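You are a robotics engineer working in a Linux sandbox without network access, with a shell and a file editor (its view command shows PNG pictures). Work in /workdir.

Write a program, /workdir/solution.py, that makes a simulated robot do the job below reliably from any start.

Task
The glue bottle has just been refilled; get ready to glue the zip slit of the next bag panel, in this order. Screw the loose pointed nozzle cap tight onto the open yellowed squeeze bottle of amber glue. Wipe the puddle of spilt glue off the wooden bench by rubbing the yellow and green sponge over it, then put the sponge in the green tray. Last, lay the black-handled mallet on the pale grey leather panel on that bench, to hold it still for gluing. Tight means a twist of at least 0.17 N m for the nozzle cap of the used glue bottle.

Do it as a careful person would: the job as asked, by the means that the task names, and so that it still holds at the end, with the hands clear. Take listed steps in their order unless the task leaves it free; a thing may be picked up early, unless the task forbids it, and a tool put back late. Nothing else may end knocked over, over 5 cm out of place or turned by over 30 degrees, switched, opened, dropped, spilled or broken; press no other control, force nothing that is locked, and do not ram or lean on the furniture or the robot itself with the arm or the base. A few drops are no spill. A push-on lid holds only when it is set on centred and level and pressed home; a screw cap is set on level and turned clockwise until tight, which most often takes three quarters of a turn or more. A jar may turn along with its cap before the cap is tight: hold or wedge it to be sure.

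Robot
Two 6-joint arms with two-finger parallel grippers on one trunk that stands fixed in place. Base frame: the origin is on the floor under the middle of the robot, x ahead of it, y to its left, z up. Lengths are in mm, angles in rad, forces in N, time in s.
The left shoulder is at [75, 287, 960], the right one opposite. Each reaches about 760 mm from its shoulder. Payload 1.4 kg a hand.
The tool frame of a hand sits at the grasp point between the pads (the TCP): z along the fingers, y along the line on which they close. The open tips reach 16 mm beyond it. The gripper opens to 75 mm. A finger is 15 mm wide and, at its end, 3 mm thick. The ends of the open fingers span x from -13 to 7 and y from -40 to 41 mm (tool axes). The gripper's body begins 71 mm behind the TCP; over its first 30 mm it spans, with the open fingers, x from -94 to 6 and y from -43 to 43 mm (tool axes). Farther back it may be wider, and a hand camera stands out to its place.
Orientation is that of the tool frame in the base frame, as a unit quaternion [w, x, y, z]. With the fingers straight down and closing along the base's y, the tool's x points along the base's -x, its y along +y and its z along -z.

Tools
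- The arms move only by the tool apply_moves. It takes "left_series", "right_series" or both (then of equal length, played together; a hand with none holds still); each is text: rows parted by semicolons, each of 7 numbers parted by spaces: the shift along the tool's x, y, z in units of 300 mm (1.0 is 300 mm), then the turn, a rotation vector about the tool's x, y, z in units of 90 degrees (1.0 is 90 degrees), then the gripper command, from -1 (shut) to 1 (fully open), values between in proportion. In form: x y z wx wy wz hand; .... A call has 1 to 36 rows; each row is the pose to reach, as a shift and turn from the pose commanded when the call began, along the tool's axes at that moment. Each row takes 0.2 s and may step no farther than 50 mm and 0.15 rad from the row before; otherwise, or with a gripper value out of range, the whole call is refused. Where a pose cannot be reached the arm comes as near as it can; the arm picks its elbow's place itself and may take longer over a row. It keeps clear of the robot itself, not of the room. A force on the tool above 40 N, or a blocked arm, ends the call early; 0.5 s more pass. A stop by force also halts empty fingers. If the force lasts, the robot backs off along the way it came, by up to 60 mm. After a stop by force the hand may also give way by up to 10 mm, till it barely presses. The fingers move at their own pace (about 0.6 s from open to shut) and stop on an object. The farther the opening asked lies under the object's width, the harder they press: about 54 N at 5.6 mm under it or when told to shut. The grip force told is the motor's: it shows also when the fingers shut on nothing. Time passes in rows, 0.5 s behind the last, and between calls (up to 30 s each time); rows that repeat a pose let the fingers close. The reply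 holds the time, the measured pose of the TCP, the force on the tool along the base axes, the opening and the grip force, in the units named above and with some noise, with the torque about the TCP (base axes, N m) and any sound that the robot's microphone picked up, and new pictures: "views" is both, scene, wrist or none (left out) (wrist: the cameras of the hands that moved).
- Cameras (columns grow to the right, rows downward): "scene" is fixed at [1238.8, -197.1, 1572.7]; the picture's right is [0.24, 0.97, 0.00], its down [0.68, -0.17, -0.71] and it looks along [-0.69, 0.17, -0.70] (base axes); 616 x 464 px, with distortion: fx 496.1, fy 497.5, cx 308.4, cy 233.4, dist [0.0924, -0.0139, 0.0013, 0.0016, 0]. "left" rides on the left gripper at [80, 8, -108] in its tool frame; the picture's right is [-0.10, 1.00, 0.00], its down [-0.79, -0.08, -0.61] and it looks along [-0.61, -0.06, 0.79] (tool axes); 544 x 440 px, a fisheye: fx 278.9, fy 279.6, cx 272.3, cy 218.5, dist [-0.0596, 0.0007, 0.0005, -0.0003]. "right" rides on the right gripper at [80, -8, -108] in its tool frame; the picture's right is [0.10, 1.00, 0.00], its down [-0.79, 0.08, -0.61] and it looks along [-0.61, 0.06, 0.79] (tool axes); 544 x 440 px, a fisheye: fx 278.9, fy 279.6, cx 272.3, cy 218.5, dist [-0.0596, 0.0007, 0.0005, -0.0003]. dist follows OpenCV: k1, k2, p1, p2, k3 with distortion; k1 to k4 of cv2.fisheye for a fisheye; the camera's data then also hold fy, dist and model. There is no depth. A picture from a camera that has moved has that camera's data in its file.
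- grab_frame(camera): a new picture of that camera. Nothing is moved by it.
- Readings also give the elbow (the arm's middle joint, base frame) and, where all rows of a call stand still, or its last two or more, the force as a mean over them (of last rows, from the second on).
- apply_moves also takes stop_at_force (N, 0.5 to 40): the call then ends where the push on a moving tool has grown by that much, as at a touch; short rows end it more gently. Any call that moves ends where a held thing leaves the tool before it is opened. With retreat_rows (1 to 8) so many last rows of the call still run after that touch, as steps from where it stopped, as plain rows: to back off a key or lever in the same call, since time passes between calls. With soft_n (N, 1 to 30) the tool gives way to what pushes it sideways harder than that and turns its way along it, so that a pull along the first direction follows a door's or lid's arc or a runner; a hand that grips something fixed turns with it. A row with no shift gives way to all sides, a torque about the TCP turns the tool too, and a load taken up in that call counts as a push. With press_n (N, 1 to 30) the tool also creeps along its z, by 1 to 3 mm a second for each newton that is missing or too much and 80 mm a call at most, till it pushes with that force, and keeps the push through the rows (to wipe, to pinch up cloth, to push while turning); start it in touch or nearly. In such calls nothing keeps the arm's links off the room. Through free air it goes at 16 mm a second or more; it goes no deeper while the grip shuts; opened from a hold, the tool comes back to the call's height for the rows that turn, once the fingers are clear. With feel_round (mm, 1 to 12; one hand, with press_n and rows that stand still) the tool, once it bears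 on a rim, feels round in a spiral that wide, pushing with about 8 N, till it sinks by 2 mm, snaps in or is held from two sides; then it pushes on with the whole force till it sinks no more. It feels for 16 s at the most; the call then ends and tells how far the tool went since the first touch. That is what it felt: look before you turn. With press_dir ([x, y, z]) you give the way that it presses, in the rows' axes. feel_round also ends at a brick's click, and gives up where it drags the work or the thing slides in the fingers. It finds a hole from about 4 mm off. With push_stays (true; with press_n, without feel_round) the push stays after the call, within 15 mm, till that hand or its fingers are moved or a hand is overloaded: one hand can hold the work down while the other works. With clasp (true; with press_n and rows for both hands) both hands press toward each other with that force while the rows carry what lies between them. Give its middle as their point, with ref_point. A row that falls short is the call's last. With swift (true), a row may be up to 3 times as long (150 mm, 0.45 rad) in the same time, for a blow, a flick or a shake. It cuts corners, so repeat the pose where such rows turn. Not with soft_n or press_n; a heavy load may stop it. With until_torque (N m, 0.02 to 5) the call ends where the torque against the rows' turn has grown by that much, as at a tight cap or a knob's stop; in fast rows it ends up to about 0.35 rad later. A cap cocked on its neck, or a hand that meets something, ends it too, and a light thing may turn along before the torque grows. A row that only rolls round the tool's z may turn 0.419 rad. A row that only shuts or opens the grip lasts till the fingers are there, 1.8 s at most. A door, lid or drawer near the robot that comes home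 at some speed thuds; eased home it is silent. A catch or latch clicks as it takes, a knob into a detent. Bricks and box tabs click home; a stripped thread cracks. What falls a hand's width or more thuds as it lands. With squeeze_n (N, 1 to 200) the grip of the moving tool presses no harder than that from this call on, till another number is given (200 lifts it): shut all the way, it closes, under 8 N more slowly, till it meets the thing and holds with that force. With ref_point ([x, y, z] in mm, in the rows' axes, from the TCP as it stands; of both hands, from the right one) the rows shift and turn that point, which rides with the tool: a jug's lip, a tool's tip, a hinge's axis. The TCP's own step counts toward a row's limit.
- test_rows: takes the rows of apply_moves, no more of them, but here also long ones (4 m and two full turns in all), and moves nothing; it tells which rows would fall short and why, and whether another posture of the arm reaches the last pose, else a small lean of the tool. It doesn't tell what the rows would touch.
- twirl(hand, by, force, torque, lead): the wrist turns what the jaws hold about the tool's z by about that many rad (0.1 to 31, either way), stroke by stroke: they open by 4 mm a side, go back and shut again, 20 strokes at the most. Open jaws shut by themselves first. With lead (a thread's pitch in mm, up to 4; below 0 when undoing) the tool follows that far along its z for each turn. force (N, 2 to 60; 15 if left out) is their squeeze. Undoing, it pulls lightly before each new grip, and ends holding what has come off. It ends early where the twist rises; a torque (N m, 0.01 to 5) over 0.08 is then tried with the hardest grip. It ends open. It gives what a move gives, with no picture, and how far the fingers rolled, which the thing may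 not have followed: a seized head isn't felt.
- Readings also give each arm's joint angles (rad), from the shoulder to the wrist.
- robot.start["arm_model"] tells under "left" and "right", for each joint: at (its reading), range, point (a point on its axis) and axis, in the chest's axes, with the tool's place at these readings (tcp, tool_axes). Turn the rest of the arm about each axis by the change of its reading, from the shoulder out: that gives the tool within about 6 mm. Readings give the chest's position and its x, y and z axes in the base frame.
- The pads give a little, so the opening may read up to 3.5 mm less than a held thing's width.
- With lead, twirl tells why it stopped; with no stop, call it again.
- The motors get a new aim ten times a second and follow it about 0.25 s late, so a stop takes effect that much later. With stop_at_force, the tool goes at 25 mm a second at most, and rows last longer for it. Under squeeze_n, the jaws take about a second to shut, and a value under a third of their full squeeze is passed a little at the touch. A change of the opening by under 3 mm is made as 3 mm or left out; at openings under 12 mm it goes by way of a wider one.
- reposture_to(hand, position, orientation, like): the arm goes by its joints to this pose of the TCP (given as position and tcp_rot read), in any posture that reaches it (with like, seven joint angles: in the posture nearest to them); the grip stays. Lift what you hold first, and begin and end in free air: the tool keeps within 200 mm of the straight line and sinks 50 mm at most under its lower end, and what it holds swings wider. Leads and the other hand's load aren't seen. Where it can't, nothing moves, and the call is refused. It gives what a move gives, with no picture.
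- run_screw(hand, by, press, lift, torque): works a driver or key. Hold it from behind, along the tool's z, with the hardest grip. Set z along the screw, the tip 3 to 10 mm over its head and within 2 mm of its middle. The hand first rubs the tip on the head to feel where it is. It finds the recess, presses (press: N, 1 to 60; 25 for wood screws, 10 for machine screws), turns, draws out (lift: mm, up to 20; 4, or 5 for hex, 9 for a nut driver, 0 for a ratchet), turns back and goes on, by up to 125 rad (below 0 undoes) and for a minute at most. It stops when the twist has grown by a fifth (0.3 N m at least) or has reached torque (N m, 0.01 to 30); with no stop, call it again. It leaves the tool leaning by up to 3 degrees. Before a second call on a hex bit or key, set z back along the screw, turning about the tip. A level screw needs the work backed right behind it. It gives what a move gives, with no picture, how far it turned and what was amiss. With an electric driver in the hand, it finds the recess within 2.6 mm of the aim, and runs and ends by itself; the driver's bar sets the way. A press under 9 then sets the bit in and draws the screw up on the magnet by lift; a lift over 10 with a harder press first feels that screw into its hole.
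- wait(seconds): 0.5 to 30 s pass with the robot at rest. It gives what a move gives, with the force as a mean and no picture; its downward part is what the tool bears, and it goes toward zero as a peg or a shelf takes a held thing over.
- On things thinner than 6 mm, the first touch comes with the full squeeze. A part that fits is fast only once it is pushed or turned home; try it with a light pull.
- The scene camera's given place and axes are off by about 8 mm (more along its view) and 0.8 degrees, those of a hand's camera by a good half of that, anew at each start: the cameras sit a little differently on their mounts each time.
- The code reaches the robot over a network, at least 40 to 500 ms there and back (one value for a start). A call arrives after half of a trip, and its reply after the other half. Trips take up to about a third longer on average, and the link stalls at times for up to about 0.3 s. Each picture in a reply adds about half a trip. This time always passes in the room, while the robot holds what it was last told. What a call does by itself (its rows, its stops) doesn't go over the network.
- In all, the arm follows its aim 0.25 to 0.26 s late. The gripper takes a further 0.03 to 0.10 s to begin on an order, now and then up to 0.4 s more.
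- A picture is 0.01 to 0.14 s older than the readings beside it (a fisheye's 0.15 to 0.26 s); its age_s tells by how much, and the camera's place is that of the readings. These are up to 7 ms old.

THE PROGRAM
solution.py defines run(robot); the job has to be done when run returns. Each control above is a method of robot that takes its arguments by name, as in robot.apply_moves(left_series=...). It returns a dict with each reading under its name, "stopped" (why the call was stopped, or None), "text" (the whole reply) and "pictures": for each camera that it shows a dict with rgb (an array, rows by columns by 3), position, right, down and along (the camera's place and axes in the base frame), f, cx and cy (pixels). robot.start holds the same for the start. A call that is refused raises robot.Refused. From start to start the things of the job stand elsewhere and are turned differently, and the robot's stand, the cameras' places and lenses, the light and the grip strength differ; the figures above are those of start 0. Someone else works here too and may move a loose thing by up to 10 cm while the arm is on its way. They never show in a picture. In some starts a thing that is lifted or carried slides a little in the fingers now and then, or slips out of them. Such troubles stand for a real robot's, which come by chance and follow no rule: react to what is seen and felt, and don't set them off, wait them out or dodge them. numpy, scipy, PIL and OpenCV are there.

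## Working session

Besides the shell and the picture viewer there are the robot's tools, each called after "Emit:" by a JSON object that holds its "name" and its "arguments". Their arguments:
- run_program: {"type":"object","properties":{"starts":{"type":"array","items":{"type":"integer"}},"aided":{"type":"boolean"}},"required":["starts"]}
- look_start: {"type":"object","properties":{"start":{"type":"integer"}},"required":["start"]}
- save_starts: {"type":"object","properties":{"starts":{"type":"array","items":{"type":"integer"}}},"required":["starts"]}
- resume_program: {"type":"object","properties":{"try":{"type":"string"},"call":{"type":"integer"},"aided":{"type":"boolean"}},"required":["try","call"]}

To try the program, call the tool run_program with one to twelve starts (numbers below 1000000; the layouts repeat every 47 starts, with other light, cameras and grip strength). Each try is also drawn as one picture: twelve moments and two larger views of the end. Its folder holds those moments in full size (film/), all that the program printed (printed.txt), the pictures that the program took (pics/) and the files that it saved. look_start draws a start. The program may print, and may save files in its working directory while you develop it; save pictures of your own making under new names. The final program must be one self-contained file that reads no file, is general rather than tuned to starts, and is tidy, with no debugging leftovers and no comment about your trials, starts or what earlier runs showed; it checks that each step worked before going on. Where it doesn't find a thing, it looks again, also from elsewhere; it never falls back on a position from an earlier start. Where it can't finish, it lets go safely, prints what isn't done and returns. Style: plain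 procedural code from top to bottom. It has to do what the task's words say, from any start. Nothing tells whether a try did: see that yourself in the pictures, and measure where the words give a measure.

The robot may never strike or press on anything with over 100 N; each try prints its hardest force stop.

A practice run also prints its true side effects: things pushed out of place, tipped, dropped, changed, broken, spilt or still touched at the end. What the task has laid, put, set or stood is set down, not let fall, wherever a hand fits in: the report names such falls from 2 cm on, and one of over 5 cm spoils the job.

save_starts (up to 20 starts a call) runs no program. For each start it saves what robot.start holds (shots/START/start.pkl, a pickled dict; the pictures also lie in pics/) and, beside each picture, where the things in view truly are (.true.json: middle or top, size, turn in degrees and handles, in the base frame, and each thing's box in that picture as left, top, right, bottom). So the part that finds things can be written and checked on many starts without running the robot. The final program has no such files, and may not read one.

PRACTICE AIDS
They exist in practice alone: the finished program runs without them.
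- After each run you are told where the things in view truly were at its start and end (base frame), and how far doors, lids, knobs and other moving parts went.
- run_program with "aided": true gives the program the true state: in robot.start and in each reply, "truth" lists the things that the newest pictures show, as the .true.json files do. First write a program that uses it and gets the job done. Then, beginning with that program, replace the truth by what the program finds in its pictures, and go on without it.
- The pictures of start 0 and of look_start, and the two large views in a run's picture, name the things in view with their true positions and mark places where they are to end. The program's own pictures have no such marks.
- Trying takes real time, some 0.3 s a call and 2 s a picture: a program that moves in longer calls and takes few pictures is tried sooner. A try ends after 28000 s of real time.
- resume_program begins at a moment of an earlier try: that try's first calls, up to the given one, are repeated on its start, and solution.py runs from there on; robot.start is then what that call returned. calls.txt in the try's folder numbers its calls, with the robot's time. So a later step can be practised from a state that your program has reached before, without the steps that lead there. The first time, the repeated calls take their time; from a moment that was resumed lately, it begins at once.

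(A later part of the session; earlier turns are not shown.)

```bash
cd /workdir && cat build.sh && wc -l src/* && cat src/a_core.py src/b_body.py
```

```text
cd /workdir; if [ "$1" = exp ]; then cat src/[a-f]_*.py $(ls src/g_*.py 2>/dev/null) src/dev.py src/exp.py > solution.py; elif [ "$1" = dev ]; then cat src/[a-g]_*.py src/dev.py src/devrun.py > solution.py; else cat src/[a-g]_*.py > solution.py; fi; python -m py_compile solution.py
  296 src/a_core.py
   88 src/b_body.py
  120 src/c_move.py
  136 src/d_look.py
   27 src/dev.py
  173 src/e_find.py
   22 src/exp.py
   47 src/exp_cap.py
   23 src/exp_head.py
   62 src/exp_twist.py
   78 src/f_plan.py
 1072 total
"""Cap the glue bottle, wipe up the spilt glue, and weight the leather panel with the mallet.

The arms' readings are some degrees off, so every picture is first located against the grain of
the bench top. All places below are in that bench map's frame (mm, close to the base frame).
"""
import itertools
from types import SimpleNamespace

import cv2
import numpy as np
from scipy.optimize import least_squares, minimize
from scipy.spatial.distance import cdist
from scipy.spatial.transform import Rotation

BENCH = 760.0                      # height of the bench top
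UP = np.array([0.0, 0.0, 1.0])
FINGERS_DOWN = np.diag([-1.0, 1.0, -1.0])
JOINTS = [0, 1, 3, 4, 5, 6]        # the six real joints among the seven that are read
OPEN_TIPS = np.array([[7.0, -39.3, 16.0], [7.0, 39.3, 16.0]])   # tool frame, corners facing the camera

CELL = 1.5                         # mm per cell of the bench map
MAP_X, MAP_Y = np.arange(230, 1020, CELL), np.arange(-780, 680, CELL)
MAP_XY = np.stack(np.meshgrid(MAP_X, MAP_Y, indexing="ij"), -1).astype(np.float32)

world = SimpleNamespace(robot=None, read={}, arms={}, scene=None, grain=None, weight=None, things={})


class Trouble(Exception):
    """A step cannot be finished."""


# ---------------------------------------------------------------- geometry and cameras

def turn(vector):
    return Rotation.from_rotvec(vector).as_matrix()


def rotvec(R):
    return Rotation.from_matrix(R).as_rotvec()


def unit(v):
    return np.asarray(v, float) / (np.linalg.norm(v, axis=-1, keepdims=True) + 1e-12)


def heading(angle):
    return np.array([np.cos(angle), np.sin(angle)])


def direction(v):
    return np.arctan2(v[1], v[0])


def wrapped(angle, period=2 * np.pi):
    return (angle + period / 2) % period - period / 2


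def spin(xy, angle):
    return np.asarray(xy)[..., :2] @ np.array([[np.cos(angle), np.sin(angle)], [-np.sin(angle), np.cos(angle)]])


def at(xy, height):
    """The point(s) at that height over the bench."""
    xy = np.asarray(xy)[..., :2]
    return np.concatenate([xy, np.full(xy.shape[:-1] + (1,), BENCH + height, np.float32)], -1)


def hand_axes(yaw, lean=0.0, toward=None):
    """Fingers down with the hand's body toward yaw, then tips swung out by lean toward a heading."""
    toward = yaw if toward is None else toward
    return turn(lean * np.array([np.sin(toward), -np.cos(toward), 0])) @ turn(yaw * UP) @ FINGERS_DOWN


def to_pixels(view, X):
    """Pixels of points given in the camera's own axes."""
    d = view.dist
    if view.fisheye:
        r = np.hypot(X[..., 0], X[..., 1]) + 1e-6
        t = np.arctan2(r, X[..., 2])
        s = t * t
        k = t * (1 + s * (d[0] + s * (d[1] + s * (d[2] + s * d[3])))) / r
        x, y = X[..., 0] * k, X[..., 1] * k
    else:
        z = np.maximum(X[..., 2], 1.0)
        a, b = np.clip(X[..., 0] / z, -1.5, 1.5), np.clip(X[..., 1] / z, -1.5, 1.5)
        s = np.minimum(a * a + b * b, 1.5)
        k = 1 + s * (d[0] + s * (d[1] + s * d[4]))
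        x = a * k + 2 * d[2] * a * b + d[3] * (s + 2 * a * a)
        y = b * k + d[2] * (s + 2 * b * b) + 2 * d[3] * a * b
    return np.stack([view.fx * x + view.cx, view.fy * y + view.cy], -1)


def project(view, X):
    X = np.asarray(X, np.float32)
    return to_pixels(view, (X - view.p.astype(np.float32)) @ view.R.astype(np.float32))


def sample(image, uv, outside=0.0):
    """The image's values at these pixels, interpolated."""
    flat = np.asarray(uv, np.float32).reshape(-1, 2)
    grid = np.resize(flat, (len(flat) // 1024 + 1, 1024, 2))
    out = cv2.remap(image, grid, None, cv2.INTER_LINEAR, borderMode=cv2.BORDER_CONSTANT, borderValue=(outside,) * 4)
    return out.reshape((-1,) + image.shape[2:])[:len(flat)].reshape(uv.shape[:-1] + image.shape[2:])


def on_bench(rays, p, R):
    """Where rays (camera axes) from a camera at p, R meet the bench top."""
    v = rays @ R.T
    return p[:2] + v[:, :2] * ((BENCH - p[2]) / np.minimum(v[:, 2], -0.02))[:, None]


def rays_to(view, xy):
    return unit((at(xy, 0) - view.p) @ view.R)


def nudged(p, R, x):
    """A pose shifted by x[:3] and turned by x[3:], given as mm at a radius of 200 mm."""
    return p + x[:3], turn(x[3:] / 200) @ R


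def pose_gap(p, R, p0, R0):
    return np.r_[p - p0, 200 * rotvec(R @ R0.T)]


def make_view(picture, name):
    """A picture with its lens, its pose as told, and its colours relative to the bench's."""
    u, _, vt = np.linalg.svd(np.array([picture["right"], picture["down"], picture["along"]], float).T)
    view = SimpleNamespace(name=name, rgb=picture["rgb"], p=np.array(picture["position"], float), R=u @ vt,
                           fx=picture["f"], fy=picture.get("fy", picture["f"]), cx=picture["cx"], cy=picture["cy"],
                           dist=[float(d) for d in picture.get("dist", [0] * 5)],
                           fisheye=picture.get("model") == "fisheye", located=False)
    soft = np.log(cv2.GaussianBlur(view.rgb.astype(np.float32), (0, 0), 0.8) + 6)
    red, yellow, light = soft[..., 0] - soft[..., 1], soft[..., 1] - soft[..., 2], soft[..., 1]
    tan = (red > 0.03) & (red < 0.38) & (yellow > 0.2) & (yellow < 0.75) & (soft[..., 0] > np.log(120))
    if tan.sum() < 500:
        tan = light > np.median(light)
    view.red, view.yellow, view.light = (c - np.median(c[tan]) for c in (red, yellow, light))
    view.wood = (np.abs(view.red) < 0.07) & (np.abs(view.yellow) < 0.1) & (view.light > -0.5)
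    return view


# ---------------------------------------------------------------- locating a camera by the bench's grain

def grain_of(view):
    """The bench's grain as this view shows it from above, and how finely it shows each cell."""
    X = at(MAP_XY, 0)
    uv = project(view, X)
    far2 = ((X - view.p.astype(np.float32)) ** 2).sum(-1)
    pixel = far2 / (view.fx * float(view.p[2] - BENCH))
    wood = cv2.erode(view.wood.astype(np.uint8), np.ones((5, 5), np.uint8)).astype(np.float32)
    seen = ((sample(wood, uv) > 0.9) & (pixel < 6)).astype(np.float32)
    grey = np.log(view.rgb.astype(np.float32).mean(2) + 4)
    grey = sample(cv2.GaussianBlur(grey, (0, 0), 0.6), uv) * seen
    fine, broad = (cv2.GaussianBlur(grey, (0, 0), s) / (cv2.GaussianBlur(seen, (0, 0), s) + 1e-6) for s in (0.9, 4))
    grain = (fine - broad) * seen
    spread = 1.48 * np.median(np.abs(grain[seen > 0])) if seen.any() else 1.0
    grain = np.clip(grain / (spread + 1e-6), -3, 3)
    seen *= cv2.dilate(cv2.GaussianBlur(np.abs(grain), (0, 0), 1.5), np.ones((5, 5), np.uint8)) < 1.9   # no shadow rims
    return grain * seen, seen / (2 + pixel ** 2)


def match_grain(a, seen_a, b, seen_b, reach, stride=18):
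    """Places in map a, and the places within reach cells of them where map b shows the same grain."""
    half = 15
    w = half + reach
    cover = [cv2.blur((s > 0).astype(np.float32), (2 * half + 1,) * 2) for s in (seen_a, seen_b)]
    pairs = []
    for i, j in itertools.product(range(w, a.shape[0] - w, stride), range(w, a.shape[1] - w, stride)):
        if cover[0][i, j] < 0.65 or cover[1][i, j] < 0.55:
            continue
        s = cv2.matchTemplate(b[i - w:i + w + 1, j - w:j + w + 1], a[i - half:i + half + 1, j - half:j + half + 1],
                              cv2.TM_CCORR_NORMED)
        m, n = np.unravel_index(s.argmax(), s.shape)
        if s[m, n] > 0.28 and min(m, n) > 0 and max(m, n) < 2 * reach:
            peak = [0.5 * (lo - hi) / (lo - 2 * s[m, n] + hi - 1e-9)
                    for lo, hi in ((s[m - 1, n], s[m + 1, n]), (s[m, n - 1], s[m, n + 1]))]
            pairs.append([MAP_XY[i, j], MAP_XY[i, j] + CELL * (np.array([m, n]) + peak - reach)])
    pairs = np.array(pairs, float).reshape(-1, 2, 2)
    return pairs[:, 0], pairs[:, 1]


def fit_to_map(view, reach):
    """Move the view's pose till its grain lies on the map's. Tells whether that succeeded."""
    for k, cells in enumerate((reach, 5, 3)):
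        here, there = match_grain(*grain_of(view), world.grain, world.weight, cells, 18 if k == 0 else 13)
        if len(here) < 10:
            return False
        if k == 0:
            _, agree = cv2.findHomography(here, there, cv2.RANSAC, 2.5, maxIters=4000)
            if agree is None or agree.sum() < max(9, 0.2 * len(here)):
                return False
            here, there = here[agree.ravel() > 0], there[agree.ravel() > 0]
        rays = rays_to(view, here)
        fit = least_squares(lambda x: np.r_[(on_bench(rays, *nudged(view.p, view.R, x)) - there).ravel(), 0.02 * x],
                            np.zeros(6), loss="soft_l1" if k == 0 else "cauchy", f_scale=0.7)
        view.p, view.R = nudged(view.p, view.R, fit.x)
    view.support = int((np.linalg.norm(fit.fun[:-6].reshape(-1, 2), axis=1) < 1.3).sum())
    return view.support >= max(16, 0.4 * len(here))


def locate(view, widely=False):
    """Find the view's true pose from the one it has; widely, also from guesses some degrees away."""
    p, R = view.p, view.R
    guesses = sorted(itertools.product((0, -1, 1), repeat=3), key=np.linalg.norm) if widely else [(0, 0, 0)]
    for guess in guesses:
        view.p, view.R = p, turn(np.radians([3.5, 3.5, 5]) * guess) @ R
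        if fit_to_map(view, 26 if widely else 14):
            view.located = True
            return True
    view.p, view.R = p, R
    return False


def add_to_map(view):
    grain, weight = grain_of(view)
    total = world.weight + weight
    world.grain = (world.grain * world.weight + grain * weight) / (total + 1e-9)
    world.weight = total


# ---------------------------------------------------------------- the arms' kinematics

def make_arm(name, start):
    model = start["arm_model"][name]
    C, c = np.array(start["chest axes"]).T, np.array(start["chest position"])
    u, _, vt = np.linalg.svd(C @ np.array(model["tool_axes"]).T)
    arm = SimpleNamespace(name=name, zero=np.array(model["at"])[JOINTS], limits=np.array(model["range"])[JOINTS],
                          points=np.array(model["point"])[JOINTS] @ C.T + c,
                          axes=unit(np.array(model["axis"])[JOINTS] @ C.T), tcp=C @ model["tcp"] + c, tool=u @ vt,
                          bias=np.zeros(6), grip=1.0, load=None)
    arm.aim = read_pose(arm)
    view = make_view(start["pictures"][name], name)
    arm.lens_p, arm.lens_R = arm.aim[1].T @ (view.p - arm.aim[0]), arm.aim[1].T @ view.R
    return arm


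def chain(arm, q):
    """The tool's place and axes at these joint angles, and each joint's point and axis."""
    R, t, points, axes = np.eye(3), np.zeros(3), [], []
    for step, point, axis in zip(turn(arm.axes * (q - arm.zero)[:, None]), arm.points, arm.axes):
        points.append(R @ point + t)
        axes.append(R @ axis)
        t, R = t + R @ (point - step @ point), R @ step
    return R @ arm.tcp + t, R @ arm.tool, np.array(points), np.array(axes)


def bearing(arm, p):
    return direction(p[:2] - arm.points[0, :2])


def joints_for(arm, p, R, margin=0.06):
    """True joint angles for a pose, elbow up and clear of the limits, or None."""
    low, high = (arm.limits + arm.bias[:, None] + [margin, -margin]).T
    low[2] = max(low[2], 0.38)
    q = np.array([bearing(arm, p) * arm.axes[0, 2], 0.7, 1.3, 0.7, 1.57, 0.0])
    before = np.inf
    for k in range(40):
        p0, R0, points, axes = chain(arm, q)
        gap = pose_gap(p, R, p0, R0)
        size = np.linalg.norm(gap)
        if size < 0.05:
            return q
        if k > 6 and size > 0.97 * before:
            break
        J = np.vstack([np.cross(axes, p0 - points).T, 200 * axes.T])
        step = np.linalg.solve(J.T @ J + 20 * np.eye(6), J.T @ gap)
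        q, before = np.clip(q + step * min(1, 0.5 / np.abs(step).max()), low, high), size
    return None


def read_joints(arm):
    return np.array(world.read[arm.name + "_joint angles"])[JOINTS]


def true_joints(arm):
    return read_joints(arm) + arm.bias


def read_pose(arm):
    w, x, y, z = world.read[arm.name + "_tcp_rot"]
    return np.array(world.read[arm.name + "_position"]), Rotation.from_quat([x, y, z, w]).as_matrix()


def tool_pose(arm):
    """Where the tool truly is: the reading, corrected by the joints' known bias."""
    q = read_joints(arm)
    p, R = chain(arm, q + arm.bias)[:2]
    return read_pose(arm)[0] + p - chain(arm, q)[0], R


def camera_pose(arm, p, R):
    return p + R @ arm.lens_p, R @ arm.lens_R


def opening(arm):
    return world.read[arm.name + "_opening"]


# ---------------------------------------------------------------- the robot's body and what stands in its way

# Each thing as upright blocks in its own frame: x, y, half length, half width, corner radius, height.
BLOCKS = {"bottle": [(0, 0, 32, 32, 32, 90), (0, 0, 24, 24, 24, 98), (0, 0, 16, 16, 16, 121)],
          "cap": [(0, 0, 16, 16, 16, 15), (0, 0, 5, 5, 5, 67)],
          "sponge": [(0, 0, 46, 31, 8, 32)],
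          "tray": [(0, 0, 91, 91, 8, 25)],
          "panel": [(0, 0, 107, 72, 14, 5)],
          "mallet": [(-109, 0, 15.5, 42.5, 6, 32), (-52, 0, 43, 6.5, 0, 22), (57, 0, 68, 11.5, 8, 28)]}


def outside(xy, blocks):
    """Distance of points from each block's footprint, below 0 inside it."""
    blocks = np.asarray(blocks, float)
    d = np.abs(xy[..., None, :] - blocks[:, :2]) - blocks[:, 2:4] + blocks[:, 4:5]
    return np.linalg.norm(np.maximum(d, 0), axis=-1) + np.minimum(d.max(-1), 0) - blocks[:, 4]


def hand_balls(arm, width, grasp=None):
    """Balls (x, y, z, radius; tool frame) round the hand at this opening and round what it holds in this grasp.

    A fifth number is 1 for the parts that are meant to touch things: the fingers and the load.
    """
    side = 1 if arm.name == "left" else -1
    balls = [(x, y, -80, 21, 0) for x in (-77, -55, -33, -11) for y in (-26, 0, 26)]
    balls += [(-44, 0, -105, 32, 0), (-44, 0, -135, 34, 0), (84, side * 8, -115, 17, 0)]
    balls += [(x, side * 8, -114, 8, 0) for x in (5, 20, 35, 50, 65)]
    for side in (-1, 1):
        balls += [(x, side * (width / 2 + 10), -51, 11, 0) for x in range(-82, 0, 16)]
        for z in (14, 9, 2, -7, -19, -33):
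            r, back = 1.5 + (16 - z) * 0.147, 13 + (16 - z) * 0.55
            balls += [(x, side * (width / 2 + r), z, r, 1) for x in np.linspace(r - back, 8 - r, 4)]
    for x, y, length, across, _, height in BLOCKS[grasp.name] if grasp else []:
        r = min(length, across, height / 2)
        spots = (np.linspace(r - half, half - r, int(1.4 * half / r)) for half in (length, across))
        balls += [(*([x + u, y + v, height - r] - grasp.p) @ grasp.R, r, 1) for u, v in itertools.product(*spots)]
    return np.array(balls, float)


def own_balls(arm):
    return hand_balls(arm, opening(arm), arm.load)


def body_balls(arm, q, hand):
    """The hand's balls and more round the arm, in the base frame, at these true joint angles."""
    p, R, points, axes = chain(arm, q)
    wrist = points[5] - 35 * R[:, 2]
    elbow = points[2] + 35 * np.cross(unit(points[3] - points[2]), axes[2])
    links = [np.linspace([*wrist, 36, 0], [*wrist + 1.7 * (points[4] - wrist), 39, 0], 3),
             np.linspace([*wrist, 36, 0], [*points[3], 40, 0], 3)[1:],
             np.linspace([*points[3], 40, 0], [*elbow, 48, 0], 7)[1:],
             np.linspace([*points[2], 50, 0], [*points[1], 44, 0], 6)[1:]]
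    return np.vstack([np.c_[hand[:, :3] @ R.T + p, hand[:, 3:]]] + links)


def other_balls(arm):
    other = world.arms["left" if arm.name == "right" else "right"]
    return body_balls(other, true_joints(other), own_balls(other))


def gap_between(a, b):
    return (cdist(a[:, :3], b[:, :3]) - a[:, 3:4] - b[:, 3]).min()


def clearance(balls, touching=()):
    """Least gap between balls and the bench or the things; fingers and load may meet the ones named."""
    rigid = balls[balls[:, 4] == 0]
    part = rigid if "bench" in touching else balls
    gaps = [(part[:, 2] - part[:, 3]).min() - BENCH]
    for thing in world.things.values():
        part = rigid if thing.name in touching else balls
        beside = outside(spin(part[:, :2] - thing.xy, -thing.yaw), thing.blocks)
        above = part[:, 2:3] - BENCH - np.array(thing.blocks)[:, 5]
        gaps.append((np.hypot(beside.clip(0), above.clip(0)) + np.maximum(beside, above).clip(None, 0) - part[:, 3:4]).min())
    return min(gaps)


def room(arm, poses, hand, touching=()):
    """Least clearance of the arm over these poses; far below 0 if one of them is out of reach."""
    least = np.inf
    for p, R in poses:
        q = joints_for(arm, p, R)
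        if q is None:
            return -1000.0
        least = min(least, clearance(body_balls(arm, q, hand), touching))
    return least
```

```bash
cd /workdir && cat src/c_move.py src/d_look.py
```

```text
# ---------------------------------------------------------------- moving

STIFFNESS = np.array([70, 70, 70, 20, 20, 20.0])      # of the joints, N m per rad
DRAG = np.array([2, 9, 6, 4, 2, 3]) / 1000            # rad by which friction makes each joint trail
WEIGHT = {"mallet": 4.0}                              # N, of the loads that make an arm sag


def note(reply):
    world.read.update({key: value for key, value in reply.items() if key != "pictures"})
    return reply


def play(arm, poses, **options):
    """Send poses (as the arm reads them) as rows, in as many calls as it takes."""
    for first in range(0, len(poses), 36):
        p0, R0 = arm.aim
        rows = [np.r_[R0.T @ (p - p0) / 300, rotvec(R0.T @ R) / (np.pi / 2), arm.grip]
                for p, R in poses[first:first + 36]]
        text = "; ".join(" ".join(f"{v:.5f}" for v in row) for row in rows)
        stopped = note(world.robot.apply_moves(**{arm.name + "_series": text}, **options))["stopped"]
        arm.aim = read_pose(arm) if stopped else poses[first:first + 36][-1]
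        if stopped:
            raise Trouble(f"the {arm.name} arm stopped: {stopped}")


def set_grip(arm, width, squeeze=200):
    """Open or shut the fingers to a width in mm (0 shuts them on whatever is there)."""
    arm.grip = 2 * width / 75 - 1
    play(arm, [arm.aim] * 4, squeeze_n=squeeze)


def between(start, end, step):
    """Poses along the straight line from one pose to another, without the first."""
    shift, twist = end[0] - start[0], rotvec(end[1] @ start[1].T)
    n = int(max(np.linalg.norm(shift) / step, np.linalg.norm(twist) / min(0.13, step / 150))) + 1
    return [(start[0] + shift * k / n, turn(twist * k / n) @ start[1]) for k in range(1, n + 1)]


def need_joints(arm, p, R):
    q = joints_for(arm, p, R, 0.02)
    if q is None:
        raise Trouble(f"the {arm.name} hand cannot reach {np.round(p)}")
    return q


def give(arm, q, force=(0, 0, 0)):
    """How far beyond q the soft joints have to be aimed to bear the load and to press with a force."""
    p, _, points, axes = chain(arm, q)
    load = WEIGHT.get(arm.load.name, 0) if arm.load else 0
    return np.cross(axes, p - points) @ (force + load * UP) / 1000 / STIFFNESS


def go(arm, aims, step):
    """Aim the joints at these true angles in turn, by straight lines in rows of at most step mm."""
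    poses = [arm.aim]
    for q in aims:
        poses += between(poses[-1], chain(arm, q - arm.bias)[:2], step)
    play(arm, poses[1:] + poses[-1:])


def steer(arm, p, R):
    """Step to a pose near by. What friction and load made the arm miss by last time is allowed for."""
    q, now = need_joints(arm, p, R), true_joints(arm)
    aimed = joints_for(arm, *arm.aim, -0.3)
    lag = (0 if aimed is None else aimed - read_joints(arm)) - give(arm, now)
    way = np.sign(q - now) * (np.abs(q - now) > 0.0008)
    lag = np.where((way == 0) | (way * lag > DRAG), lag, way * DRAG)
    go(arm, [q + lag + give(arm, q)], 15)


def drive(arm, poses, press=0.0, rub=0.0, step=20):
    """Follow poses while pressing down with so many newtons, and pushing along the way with rub."""
    qs, aims = [true_joints(arm)] + [need_joints(arm, *pose) for pose in poses], []
    for a, b in zip(qs, qs[1:]):
        along = (chain(arm, b)[0] - chain(arm, a)[0]) * [1, 1, 0]
        force = rub * along / max(3.0, np.linalg.norm(along)) - press * UP
        aims.append(b + give(arm, b, force) + DRAG * np.clip((b - a) / 0.002, -1, 1))
    go(arm, aims, step)


def joint_line(arm, a, b, step):
    """Joint angles from a to b, without a, so close that tool and load move about step mm from one to the next."""
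    n = int(np.abs(b - a) @ [600, 500, 400, 280, 230, 150] * 0.6 / step) + 1
    return np.linspace(a, b, n + 1)[1:]


def route(arm, start, goal, hand):
    """The lowest clear way between two postures, as the postures at its corners, and the least gap on it."""
    others = other_balls(arm)

    def gap(q):
        balls = body_balls(arm, q, hand)
        return min(clearance(balls), gap_between(balls, others))

    ends = [(gap(q), chain(arm, q)[0]) for q in (start, goal)]
    best = (-np.inf, None, -np.inf)
    for lift in (0, 0.07, 0.14, 0.22, 0.3, 0.4, 0.52, 0.65):
        corners = [q - [0, lift, 0, 0, 0, 0] for q in (start, goal) if lift] + [goal]
        path = np.vstack([joint_line(arm, a, b, 14) for a, b in zip([start] + corners, corners)])
        gaps = np.array([gap(q) for q in path])
        wanted = [min(32, *(g + 0.15 * np.linalg.norm(chain(arm, q)[0] - p) for g, p in ends)) - 4 for q in path]
        best = max(best, ((gaps - wanted).min(), corners, gaps.min()), key=lambda way: way[0])
        if best[0] >= 0:
            break
    return best[1:]


def travel(arm, p, R):
    """Go to a pose by a way that keeps clear of everything."""
    start = true_joints(arm)
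    corners, gap = route(arm, start, need_joints(arm, p, R), own_balls(arm))
    if gap < min(2.0, clearance(body_balls(arm, start, own_balls(arm))) - 3):
        raise Trouble(f"the {arm.name} hand finds no clear way to {np.round(p)}")
    aims = []
    for a, b in zip([start] + corners, corners):
        aims += [q + give(arm, q) for q in joint_line(arm, a, b, 22 if arm.load else 34)]
        aims += aims[-1:] * 2
    go(arm, aims, 48)


# ---------------------------------------------------------------- looking

def view_of(reply, name):
    """The view from a reply's picture, with both arms' postures at that moment."""
    view = make_view(reply["pictures"][name], name)
    view.bodies = {arm.name: (read_joints(arm), own_balls(arm)) for arm in world.arms.values()}
    return view


def snap(arm):
    """A picture from the hand's camera, posed by the arm's readings."""
    view = view_of(world.robot.grab_frame(camera=arm.name), arm.name)
    view.q = read_joints(arm)
    view.p, view.R = camera_pose(arm, *tool_pose(arm))
    return view


def learn_bias(arm, view):
    """Change the joints' bias, as little as will do, so that the readings agree with a located view."""
    shift = read_pose(arm)[0] - chain(arm, read_joints(arm))[0]

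    def gaps(x):
        p, R = chain(arm, view.q + arm.bias + x / 200)[:2]
        return np.r_[pose_gap(view.p, view.R, *camera_pose(arm, p + shift, R)), 0.08 * x]

    arm.bias = arm.bias + least_squares(gaps, np.zeros(6)).x / 200


def look(arm):
    """A located picture from the hand's camera; it also brings the arm's bias up to date."""
    view = snap(arm)
    if locate(view):
        learn_bias(arm, view)
    return view


def look_from_scene():
    view = view_of(world.robot.grab_frame(camera="scene"), "scene")
    view.p, view.R, view.located = world.scene.p, world.scene.R, True
    return view


def fingertip(red, guess):
    """The pixel of the dark fingertip that points up the picture near a guess, or None."""
    u0, v0 = int(guess[0]) - 32, int(guess[1]) - 30
    patch = cv2.resize(red[v0:v0 + 76, u0:u0 + 65], None, fx=4, fy=4, interpolation=cv2.INTER_CUBIC)
    dark = patch < np.mean(np.percentile(patch, [5, 80]))
    n, labels, stats, _ = cv2.connectedComponentsWithStats(dark.astype(np.uint8))
    if n < 2:
        return None
    rows, columns = np.nonzero(labels == 1 + stats[1:, cv2.CC_STAT_AREA].argmax())
    top = rows.min()
    if top < 8 or not 30 < (rows == top + 40).sum() < 70:
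        return None
    return np.array([u0 + (columns[rows < top + 12].mean() + 0.5) / 4 - 0.5, v0 + top / 4 - 0.5])


def find_camera_mount(arm, views):
    """Place the hand's camera on the tool by where it sees its own open fingertips."""
    def tips_from(lens_p):
        return to_pixels(views[0], (OPEN_TIPS - lens_p) @ arm.lens_R)

    reds = [view.rgb[..., 0].astype(np.float32) for view in views]
    tips = []
    for guess in tips_from(arm.lens_p):
        found = [tip for tip in (fingertip(red, guess) for red in reds + [np.max(reds, 0)]) if tip is not None]
        if not found:
            raise Trouble(f"the {arm.name} camera does not show its fingertips")
        tips.append(np.median(found, 0))
    arm.lens_p = least_squares(lambda p: (tips_from(p) - tips).ravel(), arm.lens_p).x


def adjust_survey(views):
    """Refine the poses of all survey pictures and the arms' biases together, then redraw the map."""
    grains = [grain_of(view) for view in views]
    links = []
    for i, j in itertools.combinations(range(len(views)), 2):
        here, there = match_grain(*grains[i], *grains[j], 4, 24)
        if len(here) > 5:
            links.append((i, j, rays_to(views[i], here), rays_to(views[j], there)))
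    arms = list(world.arms.values())

    def gaps(x):
        x = x.reshape(-1, 6)
        poses = [nudged(view.p, view.R, d) for view, d in zip(views, x)]
        scale = np.mean([(view.p[2] - BENCH) / (p[2] - BENCH) for view, (p, _) in zip(views, poses)])
        out = [scale * (on_bench(a, *poses[i]) - on_bench(b, *poses[j])).ravel() for i, j, a, b in links]
        out = [np.sign(e) * np.sqrt(np.log1p((e / 0.5) ** 2)) for e in out] + [0.1 * x[0]]
        for arm, bias in zip(arms, x[-2:]):
            out.append(bias / 8)
            out += [1.5 * pose_gap(*pose, *camera_pose(arm, *chain(arm, view.q + bias / 200)[:2]))
                    for view, pose in zip(views, poses) if view.name == arm.name]
        return np.concatenate(out)

    start = np.r_[np.zeros(6 * len(views)), 200 * arms[0].bias, 200 * arms[1].bias]
    x = least_squares(gaps, start, ftol=1e-5, max_nfev=25).x.reshape(-1, 6)
    for arm, bias in zip(arms, x[-2:]):
        arm.bias = bias / 200
    world.weight = np.zeros_like(world.weight)
    for view, d in zip(views, x):
        view.p, view.R = nudged(view.p, view.R, d)
        add_to_map(view)


def survey():
    """Look over the bench with all three cameras, map its grain and calibrate both arms."""
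    start = world.robot.start
    note(start)
    world.arms = {name: make_arm(name, start) for name in ("left", "right")}
    world.scene = view_of(start, "scene")
    world.grain, world.weight = grain_of(world.scene)
    lookouts = {"left": [(400, 80, -25, 12), (500, 220, 10, 28), (380, 380, 0, 10)],
                "right": [(400, -100, 25, 12), (520, -220, -10, 30), (400, -440, -5, 12)]}
    waiting = []
    for arm in world.arms.values():
        views = []
        for x, y, yaw, lean in lookouts[arm.name]:
            travel(arm, at([x, y], 235), hand_axes(np.radians(yaw), np.radians(lean)))
            views.append(snap(arm))
        find_camera_mount(arm, views)
        waiting += views
    done = [world.scene]
    for widely in (False, True, False, True):
        for view in [view for view in waiting if not view.located]:
            arm = world.arms[view.name]
            view.p, view.R = camera_pose(arm, *chain(arm, view.q + arm.bias)[:2])
            if locate(view) or (widely and locate(view, True)):
                learn_bias(arm, view)
                add_to_map(view)
                done.append(view)
    if {view.name for view in done} != {"scene", "left", "right"}:
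        raise Trouble("the hand cameras could not be located over the bench")
    adjust_survey(done)
    return done
```

```bash
cd /workdir && cat src/e_find.py src/f_plan.py
```

```text
# ---------------------------------------------------------------- finding the things

# Outlines of the turned things, as (height, long radius, short radius).
BOTTLE = np.array([(0, 27, 23.3), (5.5, 31.8, 27.6), (84.5, 32, 28.1), (89.5, 28.5, 24.8), (101, 15.3, 14.5),
                   (102.5, 12.5, 12.5), (118, 11.8, 11.8)])
CAP = np.array([(0, 15.8, 15.8), (15, 15.5, 15.5), (15.5, 6, 6), (23, 5.5, 5.5), (67, 2, 2)], float)


def contour(view, shape, foot, frame):
    """Points on the silhouette of a turned thing, their pixels, and the normals there."""
    eye = (view.p - foot) @ frame
    heights = np.union1d(shape[:, 0], np.arange(0, shape[-1, 0], 2.0))
    a, b = (np.interp(heights, shape[:, 0], shape[:, k]) for k in (1, 2))
    angle = np.arange(0, 2 * np.pi, 0.04)
    X = np.stack([np.outer(a, np.cos(angle)), np.outer(b, np.sin(angle)), np.outer(heights, angle ** 0)], -1)
    tangent = (np.roll(X, -1, 1) - np.roll(X, 1, 1)).reshape(-1, 3)
    X = X.reshape(-1, 3)
    slope = ((X[:, :2] - eye[:2]) / (X[:, 2:] - eye[2] + 1e-6)).astype(np.float32)
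    rise = (heights - eye[2]).astype(np.float32)
    keep = np.hypot((eye[0] + slope[:, :1] * rise) / a, (eye[1] + slope[:, 1:] * rise) / b).min(1) > 0.999
    X, tangent = X[keep] @ frame.T + foot, tangent[keep] @ frame.T
    uv = project(view, X)
    normal = unit((project(view, X + tangent) - project(view, X - tangent))[:, ::-1] * [1, -1])
    first = np.unique(np.round(uv / 2).astype(int), axis=0, return_index=True)[1]
    return X[first], uv[first], normal[first]


def edge_table(view, uv, normal, offsets):
    """How clearly the colour changes across each of these points, at each offset along its normal."""
    if not hasattr(view, "colour"):
        log = np.log(view.rgb.astype(np.float32) + 12)
        view.colour = cv2.GaussianBlur(np.dstack([log[..., 1], 2 * (log[..., 0] - log[..., 1]),
                                                  2 * (log[..., 1] - log[..., 2])]), (0, 0), 0.7)
    spots = uv[:, None] + normal[:, None] * offsets[:, None]
    across, along = normal[:, None], normal[:, None, ::-1] * [1, -1]
    change = sum(sample(view.colour, spots + across + s * along) - sample(view.colour, spots - across + s * along)
                 for s in (-1, 0, 1)) / 3
    strength = np.linalg.norm(change, axis=-1)
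    return strength / (0.06 + cv2.dilate(strength.astype(np.float32), np.ones((1, 25), np.uint8)))


def fit_round(views, shape, foot, reach, frame=np.eye(3), ways=np.eye(3)[:2], usable=None):
    """Shift a round thing along the given ways till its silhouettes lie on edges. Gives its foot and the fit, 0 to 1."""
    foot, offsets = np.array(foot, float), np.arange(-30, 30.01, 0.25)
    for span in (reach, min(reach, 2.0)):
        steps = np.linspace(-span, span, 33 if len(ways) < 3 else 17)
        shifts = np.array(list(itertools.product(steps, repeat=len(ways)))) @ ways
        total, count = 0, 0
        for view in views:
            X, uv, normal = contour(view, shape, foot, frame)
            keep = sample(np.ones(view.wood.shape, np.float32), uv) > 0.99
            if usable:
                keep &= usable(view, X, uv)
            X, uv, normal = X[keep], uv[keep], normal[keep]
            if len(X):
                rate = np.stack([((project(view, X + e) - uv) * normal).sum(1) for e in np.eye(3)])
                index = np.clip(np.round((shifts @ rate - offsets[0]) / 0.25), 0, len(offsets) - 1).astype(int)
                total = total + edge_table(view, uv, normal, offsets)[np.arange(len(X)), index].sum(1)
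                count += len(X)
        if count < 20:
            return foot, 0.0
        foot = foot + shifts[total.argmax()]
    return foot, total.max() / count


# How it looks from above: (colour, height, blocks that show it, width of the band round them that does not).
LOOKS = {"bottle": [("amber", height, [(0, 0, 30, 30, 30, 0)], 14) for height in (3, 25, 50, 75)],
         "cap": [("pale", 15, [(0, 0, 15, 15, 15, 0)], 14), ("other", 8, [(0, 0, 17, 17, 17, 0)], 14),
                 ("other", 36, [(0, 0, 3, 3, 3, 0)], 0)],
         "sponge": [("green", 28, BLOCKS["sponge"], 12)],
         "tray": [("green", 24, BLOCKS["tray"], 14)],
         "panel": [("pale", 4, BLOCKS["panel"], 14)],
         "mallet": [("other", 15, BLOCKS["mallet"], 12), ("dark", 13, BLOCKS["mallet"][2:], 10)]}
SYMMETRY = {"bottle": 0, "cap": 0, "sponge": np.pi, "tray": np.pi / 2, "panel": np.pi, "mallet": 2 * np.pi}


def sort_pixels(view):
    """Class the view's pixels by colour, and note which of them the robot does not hide."""
    red, yellow, light = view.red, view.yellow, view.light
    kinds = {"green": red < -0.35, "dark": (light < -0.9) & (red > -0.35), "glue": (red > 0.11) & (yellow > 0.28),
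             "pale": (yellow < -0.12) & (red > -0.35) & (light > -0.7),
             "amber": (light + yellow.clip(None, 0) < -0.16) & (light > -1.25) & (red > -0.12) & (yellow < 0.25),
             "other": (np.abs(red) > 0.09) | (np.abs(yellow) > 0.11) | (light < -0.45)}
    view.kinds = {kind: 2 * mask.astype(np.float32) - 1 for kind, mask in kinds.items()}
    rows, columns = np.indices(red.shape)
    view.free = (np.hypot(columns - view.cx, rows - view.cy) < (view.fx * 0.97 if view.fisheye else 1e4)).astype(np.float32)
    for arm in world.arms.values():
        q, hand = view.bodies[arm.name]
        balls = body_balls(arm, q + arm.bias, hand)
        X = (balls[:, :3] - view.p) @ view.R
        for uv, radius, far, ahead in zip(to_pixels(view, X), balls[:, 3], np.linalg.norm(X, axis=1), X[:, 2]):
            if far > radius + 30 and ahead > 0:
                cv2.circle(view.free, (int(uv[0]), int(uv[1])), int(view.fx * (radius + 3) / far + 3), 0, -1)


def votes(views, kind, xy, height):
    """How far the views agree, -1 to 1, that these places at that height show that colour; 0 where none sees."""
    X = at(xy, height).astype(np.float32)
    total, weights = 0, 0.03
    for view in views:
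        if not hasattr(view, "kinds"):
            sort_pixels(view)
        uv = project(view, X)
        pixel = ((X - view.p.astype(np.float32)) ** 2).sum(-1) / (view.fx * float(view.p[2] - BENCH - height))
        weight = sample(view.free, uv) / (1 + (pixel / 2) ** 2)
        total, weights = total + weight * sample(view.kinds[kind], uv), weights + weight
    return total / weights


def lattice(middle, half, cell):
    x, y = (np.arange(-(h // cell), h // cell + 1) * cell for h in np.broadcast_to(half, 2))
    return (np.stack(np.meshgrid(x, y, indexing="ij"), -1) + middle).astype(np.float32)


def stencil(xy, blocks, band):
    """Weights that sum to 1 in size: above 0 on the blocks, below 0 in the band round them."""
    d = outside(xy, blocks).min(-1)
    inner, outer = np.clip(0.5 - d / 2, 0, 1), np.clip(0.5 + d / 2, 0, 1) * (d < band) * (band > 0)
    return ((inner / inner.sum() - outer / (outer.sum() + 1e-6)) / (2 if band else 1)).astype(np.float32)


def candidates(name, views, middle, half, count):
    """The places and turns at which the views look most like the thing, with how well they do, best first."""
    size = max(np.hypot(abs(b[0]) + b[2], b[3]) for b in BLOCKS[name]) + 16
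    cell = 2.0 if size < 70 else 4.0
    xy, own = lattice(middle, half + size, cell), lattice(0, size, cell)
    layers = [votes(views, kind, xy, height) for kind, height, _, _ in LOOKS[name]]
    yaws = np.arange(0, SYMMETRY[name] + 1e-3, 14 / size)
    scores = np.array([sum(cv2.filter2D(layer, -1, stencil(spin(own, -yaw), *look[2:]), borderType=cv2.BORDER_CONSTANT)
                           for layer, look in zip(layers, LOOKS[name])) for yaw in yaws]) / len(layers)
    best = np.where((np.abs(xy - middle) <= half).all(-1), scores.max(0), -1)
    found = []
    for _ in range(count):
        i, j = np.unravel_index(best.argmax(), best.shape)
        found.append(SimpleNamespace(name=name, xy=xy[i, j].astype(float), yaw=yaws[scores[:, i, j].argmax()],
                                     score=best[i, j]))
        best[np.linalg.norm(xy - xy[i, j], axis=-1) < 30] = -1
    return found


def fit_flat(thing, views):
    """Refine the place and turn of a low thing till its outline lies on the edges of its colours."""
    own = lattice(0, 150, 2.0).reshape(-1, 2)
    parts = []
    for kind, height, blocks, band in LOOKS[thing.name]:
        layer = cv2.GaussianBlur(votes(views, kind, lattice(thing.xy, 170, 1.0), height), (0, 0), 1.2)
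        d = outside(own, blocks).min(-1)
        parts.append((layer, own[np.abs(d) < 6], -np.tanh(d[np.abs(d) < 6])))

    def misfit(x):
        return -sum((sample(layer, (spin(xy, thing.yaw + x[2] / 60) + x[:2] + 170)[:, ::-1]) * sign).mean()
                    for layer, xy, sign in parts)

    x = minimize(misfit, np.zeros(3), method="Nelder-Mead",
                 options=dict(initial_simplex=np.vstack([np.zeros(3), 3 * np.eye(3)]), xatol=0.1, fatol=1e-3)).x
    thing.xy, thing.yaw = thing.xy + x[:2], thing.yaw + x[2] / 60


def unhidden(view, X, uv):
    return sample(view.free, uv) > 0.5


def fit_upright(thing, views):
    """Refine the place of the cap or the bottle, and the oval bottle's turn, by their silhouettes."""
    views = sorted(views, key=lambda view: np.linalg.norm(view.p - at(thing.xy, 0)) / view.fx)[:3]
    shape, foot = (CAP if thing.name == "cap" else BOTTLE), at(thing.xy, 0)
    for reach, turns in ((9, (0, 60, 120)), (3, (0, -30, 30, -15, 15))):
        yaws = thing.yaw + np.radians(turns if thing.name == "bottle" else [0])
        fits = [(*fit_round(views, shape, foot, reach, turn(yaw * UP), usable=unhidden), yaw) for yaw in yaws]
        foot, thing.fit, thing.yaw = max(fits, key=lambda fit: fit[1])
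    thing.xy = foot[:2]


# ---------------------------------------------------------------- choosing grasps

def make_grasp(name, spot, R, width, floor, cost=0.0):
    """A tool pose in a thing's own frame: pads round the spot, opened to width, tips that far over the bench."""
    tips = np.array([(x, y, 16) for x in (-13, 7) for y in (-width / 2, width / 2)]) @ R.T
    along = (spot[2] - floor + tips[:, 2].min() + 3 * R[2, 0]) / R[2, 2]
    return SimpleNamespace(name=name, p=spot - R @ [-3, 0, along], R=R, width=width, cost=cost)


def pose_for(grasp, xy, yaw, height=0.0):
    """The tool's pose when the grasped thing stands at xy and yaw, raised by height."""
    Z = turn(yaw * UP)
    return at(np.asarray(xy, float), height) + Z @ grasp.p, Z @ grasp.R


def lifted(grasp, xy, yaw, height):
    """As pose_for, but a leaning hand also draws back as it rises, which keeps it within reach."""
    p, R = pose_for(grasp, xy, yaw, height)
    return p - max(0, height - 20) * R[:, 2] * [1, 1, 0] * (R[2, 2] > -0.95), R


def tilted(yaw, lean, roll=0):
    """Hand axes from degrees: leaning along the hand's body, and rolled sideways about that line."""
    return turn(np.radians(roll) * np.r_[heading(np.radians(yaw)), 0]) @ hand_axes(np.radians(yaw), np.radians(lean))


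def mallet_grasps():
    grasps = []
    for lean, side in itertools.product((10, 20, 28, 36, 43, 50), (-1, 1)):
        for s, roll in itertools.product((-55, -35, -72, -15), (0, -16, 16)):
            grasps.append(make_grasp("mallet", np.array([s, 0, 14.5]), tilted(90 + 90 * side, lean, roll), 40 - abs(roll) / 2, 3,
                                     lean / 30 + abs(s + 55) / 15 + abs(roll) / 8))
        for t in (0, 14, 26):
            grasps.append(make_grasp("mallet", np.array([-109, -side * t, 15.5]), tilted(90 * side, lean), 54, 3,
                                     2 + lean / 30 + t / 20))
    return grasps


def pick_room(arm, grasp, thing):
    poses = [lifted(grasp, thing.xy, thing.yaw, h) for h in (20, 70, 45, 0)]
    return room(arm, poses, hand_balls(arm, grasp.width), (thing.name, "bench"))


def place_room(arm, grasp, xy, yaw, onto):
    poses = [lifted(grasp, xy, yaw, h) for h in (20, 70, 45, 4)]
    return room(arm, poses, hand_balls(arm, grasp.width, grasp), (grasp.name, "bench", onto))


def cheapest(options, extra_cost):
    """The option with the least sum of its own cost and a further one that takes time to work out, and that sum."""
    best, least = None, 50.0
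    for option in sorted(options, key=lambda option: option.cost):
        if option.cost >= least:
            break
        cost = option.cost + extra_cost(option)
        if cost < least:
            best, least = option, cost
    return best, least


def tightness(gap):
    """What a small clearance costs."""
    return max(0.0, 22 - gap) / 5 if gap > 5 else np.inf


def rests_on_panel():
    """Places for the mallet with head and handle both on the panel, rather on the near side of its slit."""
    panel = world.things["panel"]
    near = heading(wrapped(panel.yaw + np.pi / 2, np.pi) + np.pi)
    return [SimpleNamespace(xy=panel.xy + 22 * heading(yaw) + shift * near, yaw=yaw, cost=abs(skew) / 15 + abs(shift - 12) / 20)
            for skew, shift, flip in itertools.product((0, -12, 12, -24, 24, -36, 36), (12, 0, 24), (0, np.pi))
            for yaw in [panel.yaw + flip + np.radians(skew)]]


def best_rest(arm, grasp):
    return cheapest(rests_on_panel(), lambda rest: tightness(place_room(arm, grasp, rest.xy, rest.yaw, "panel")))
```

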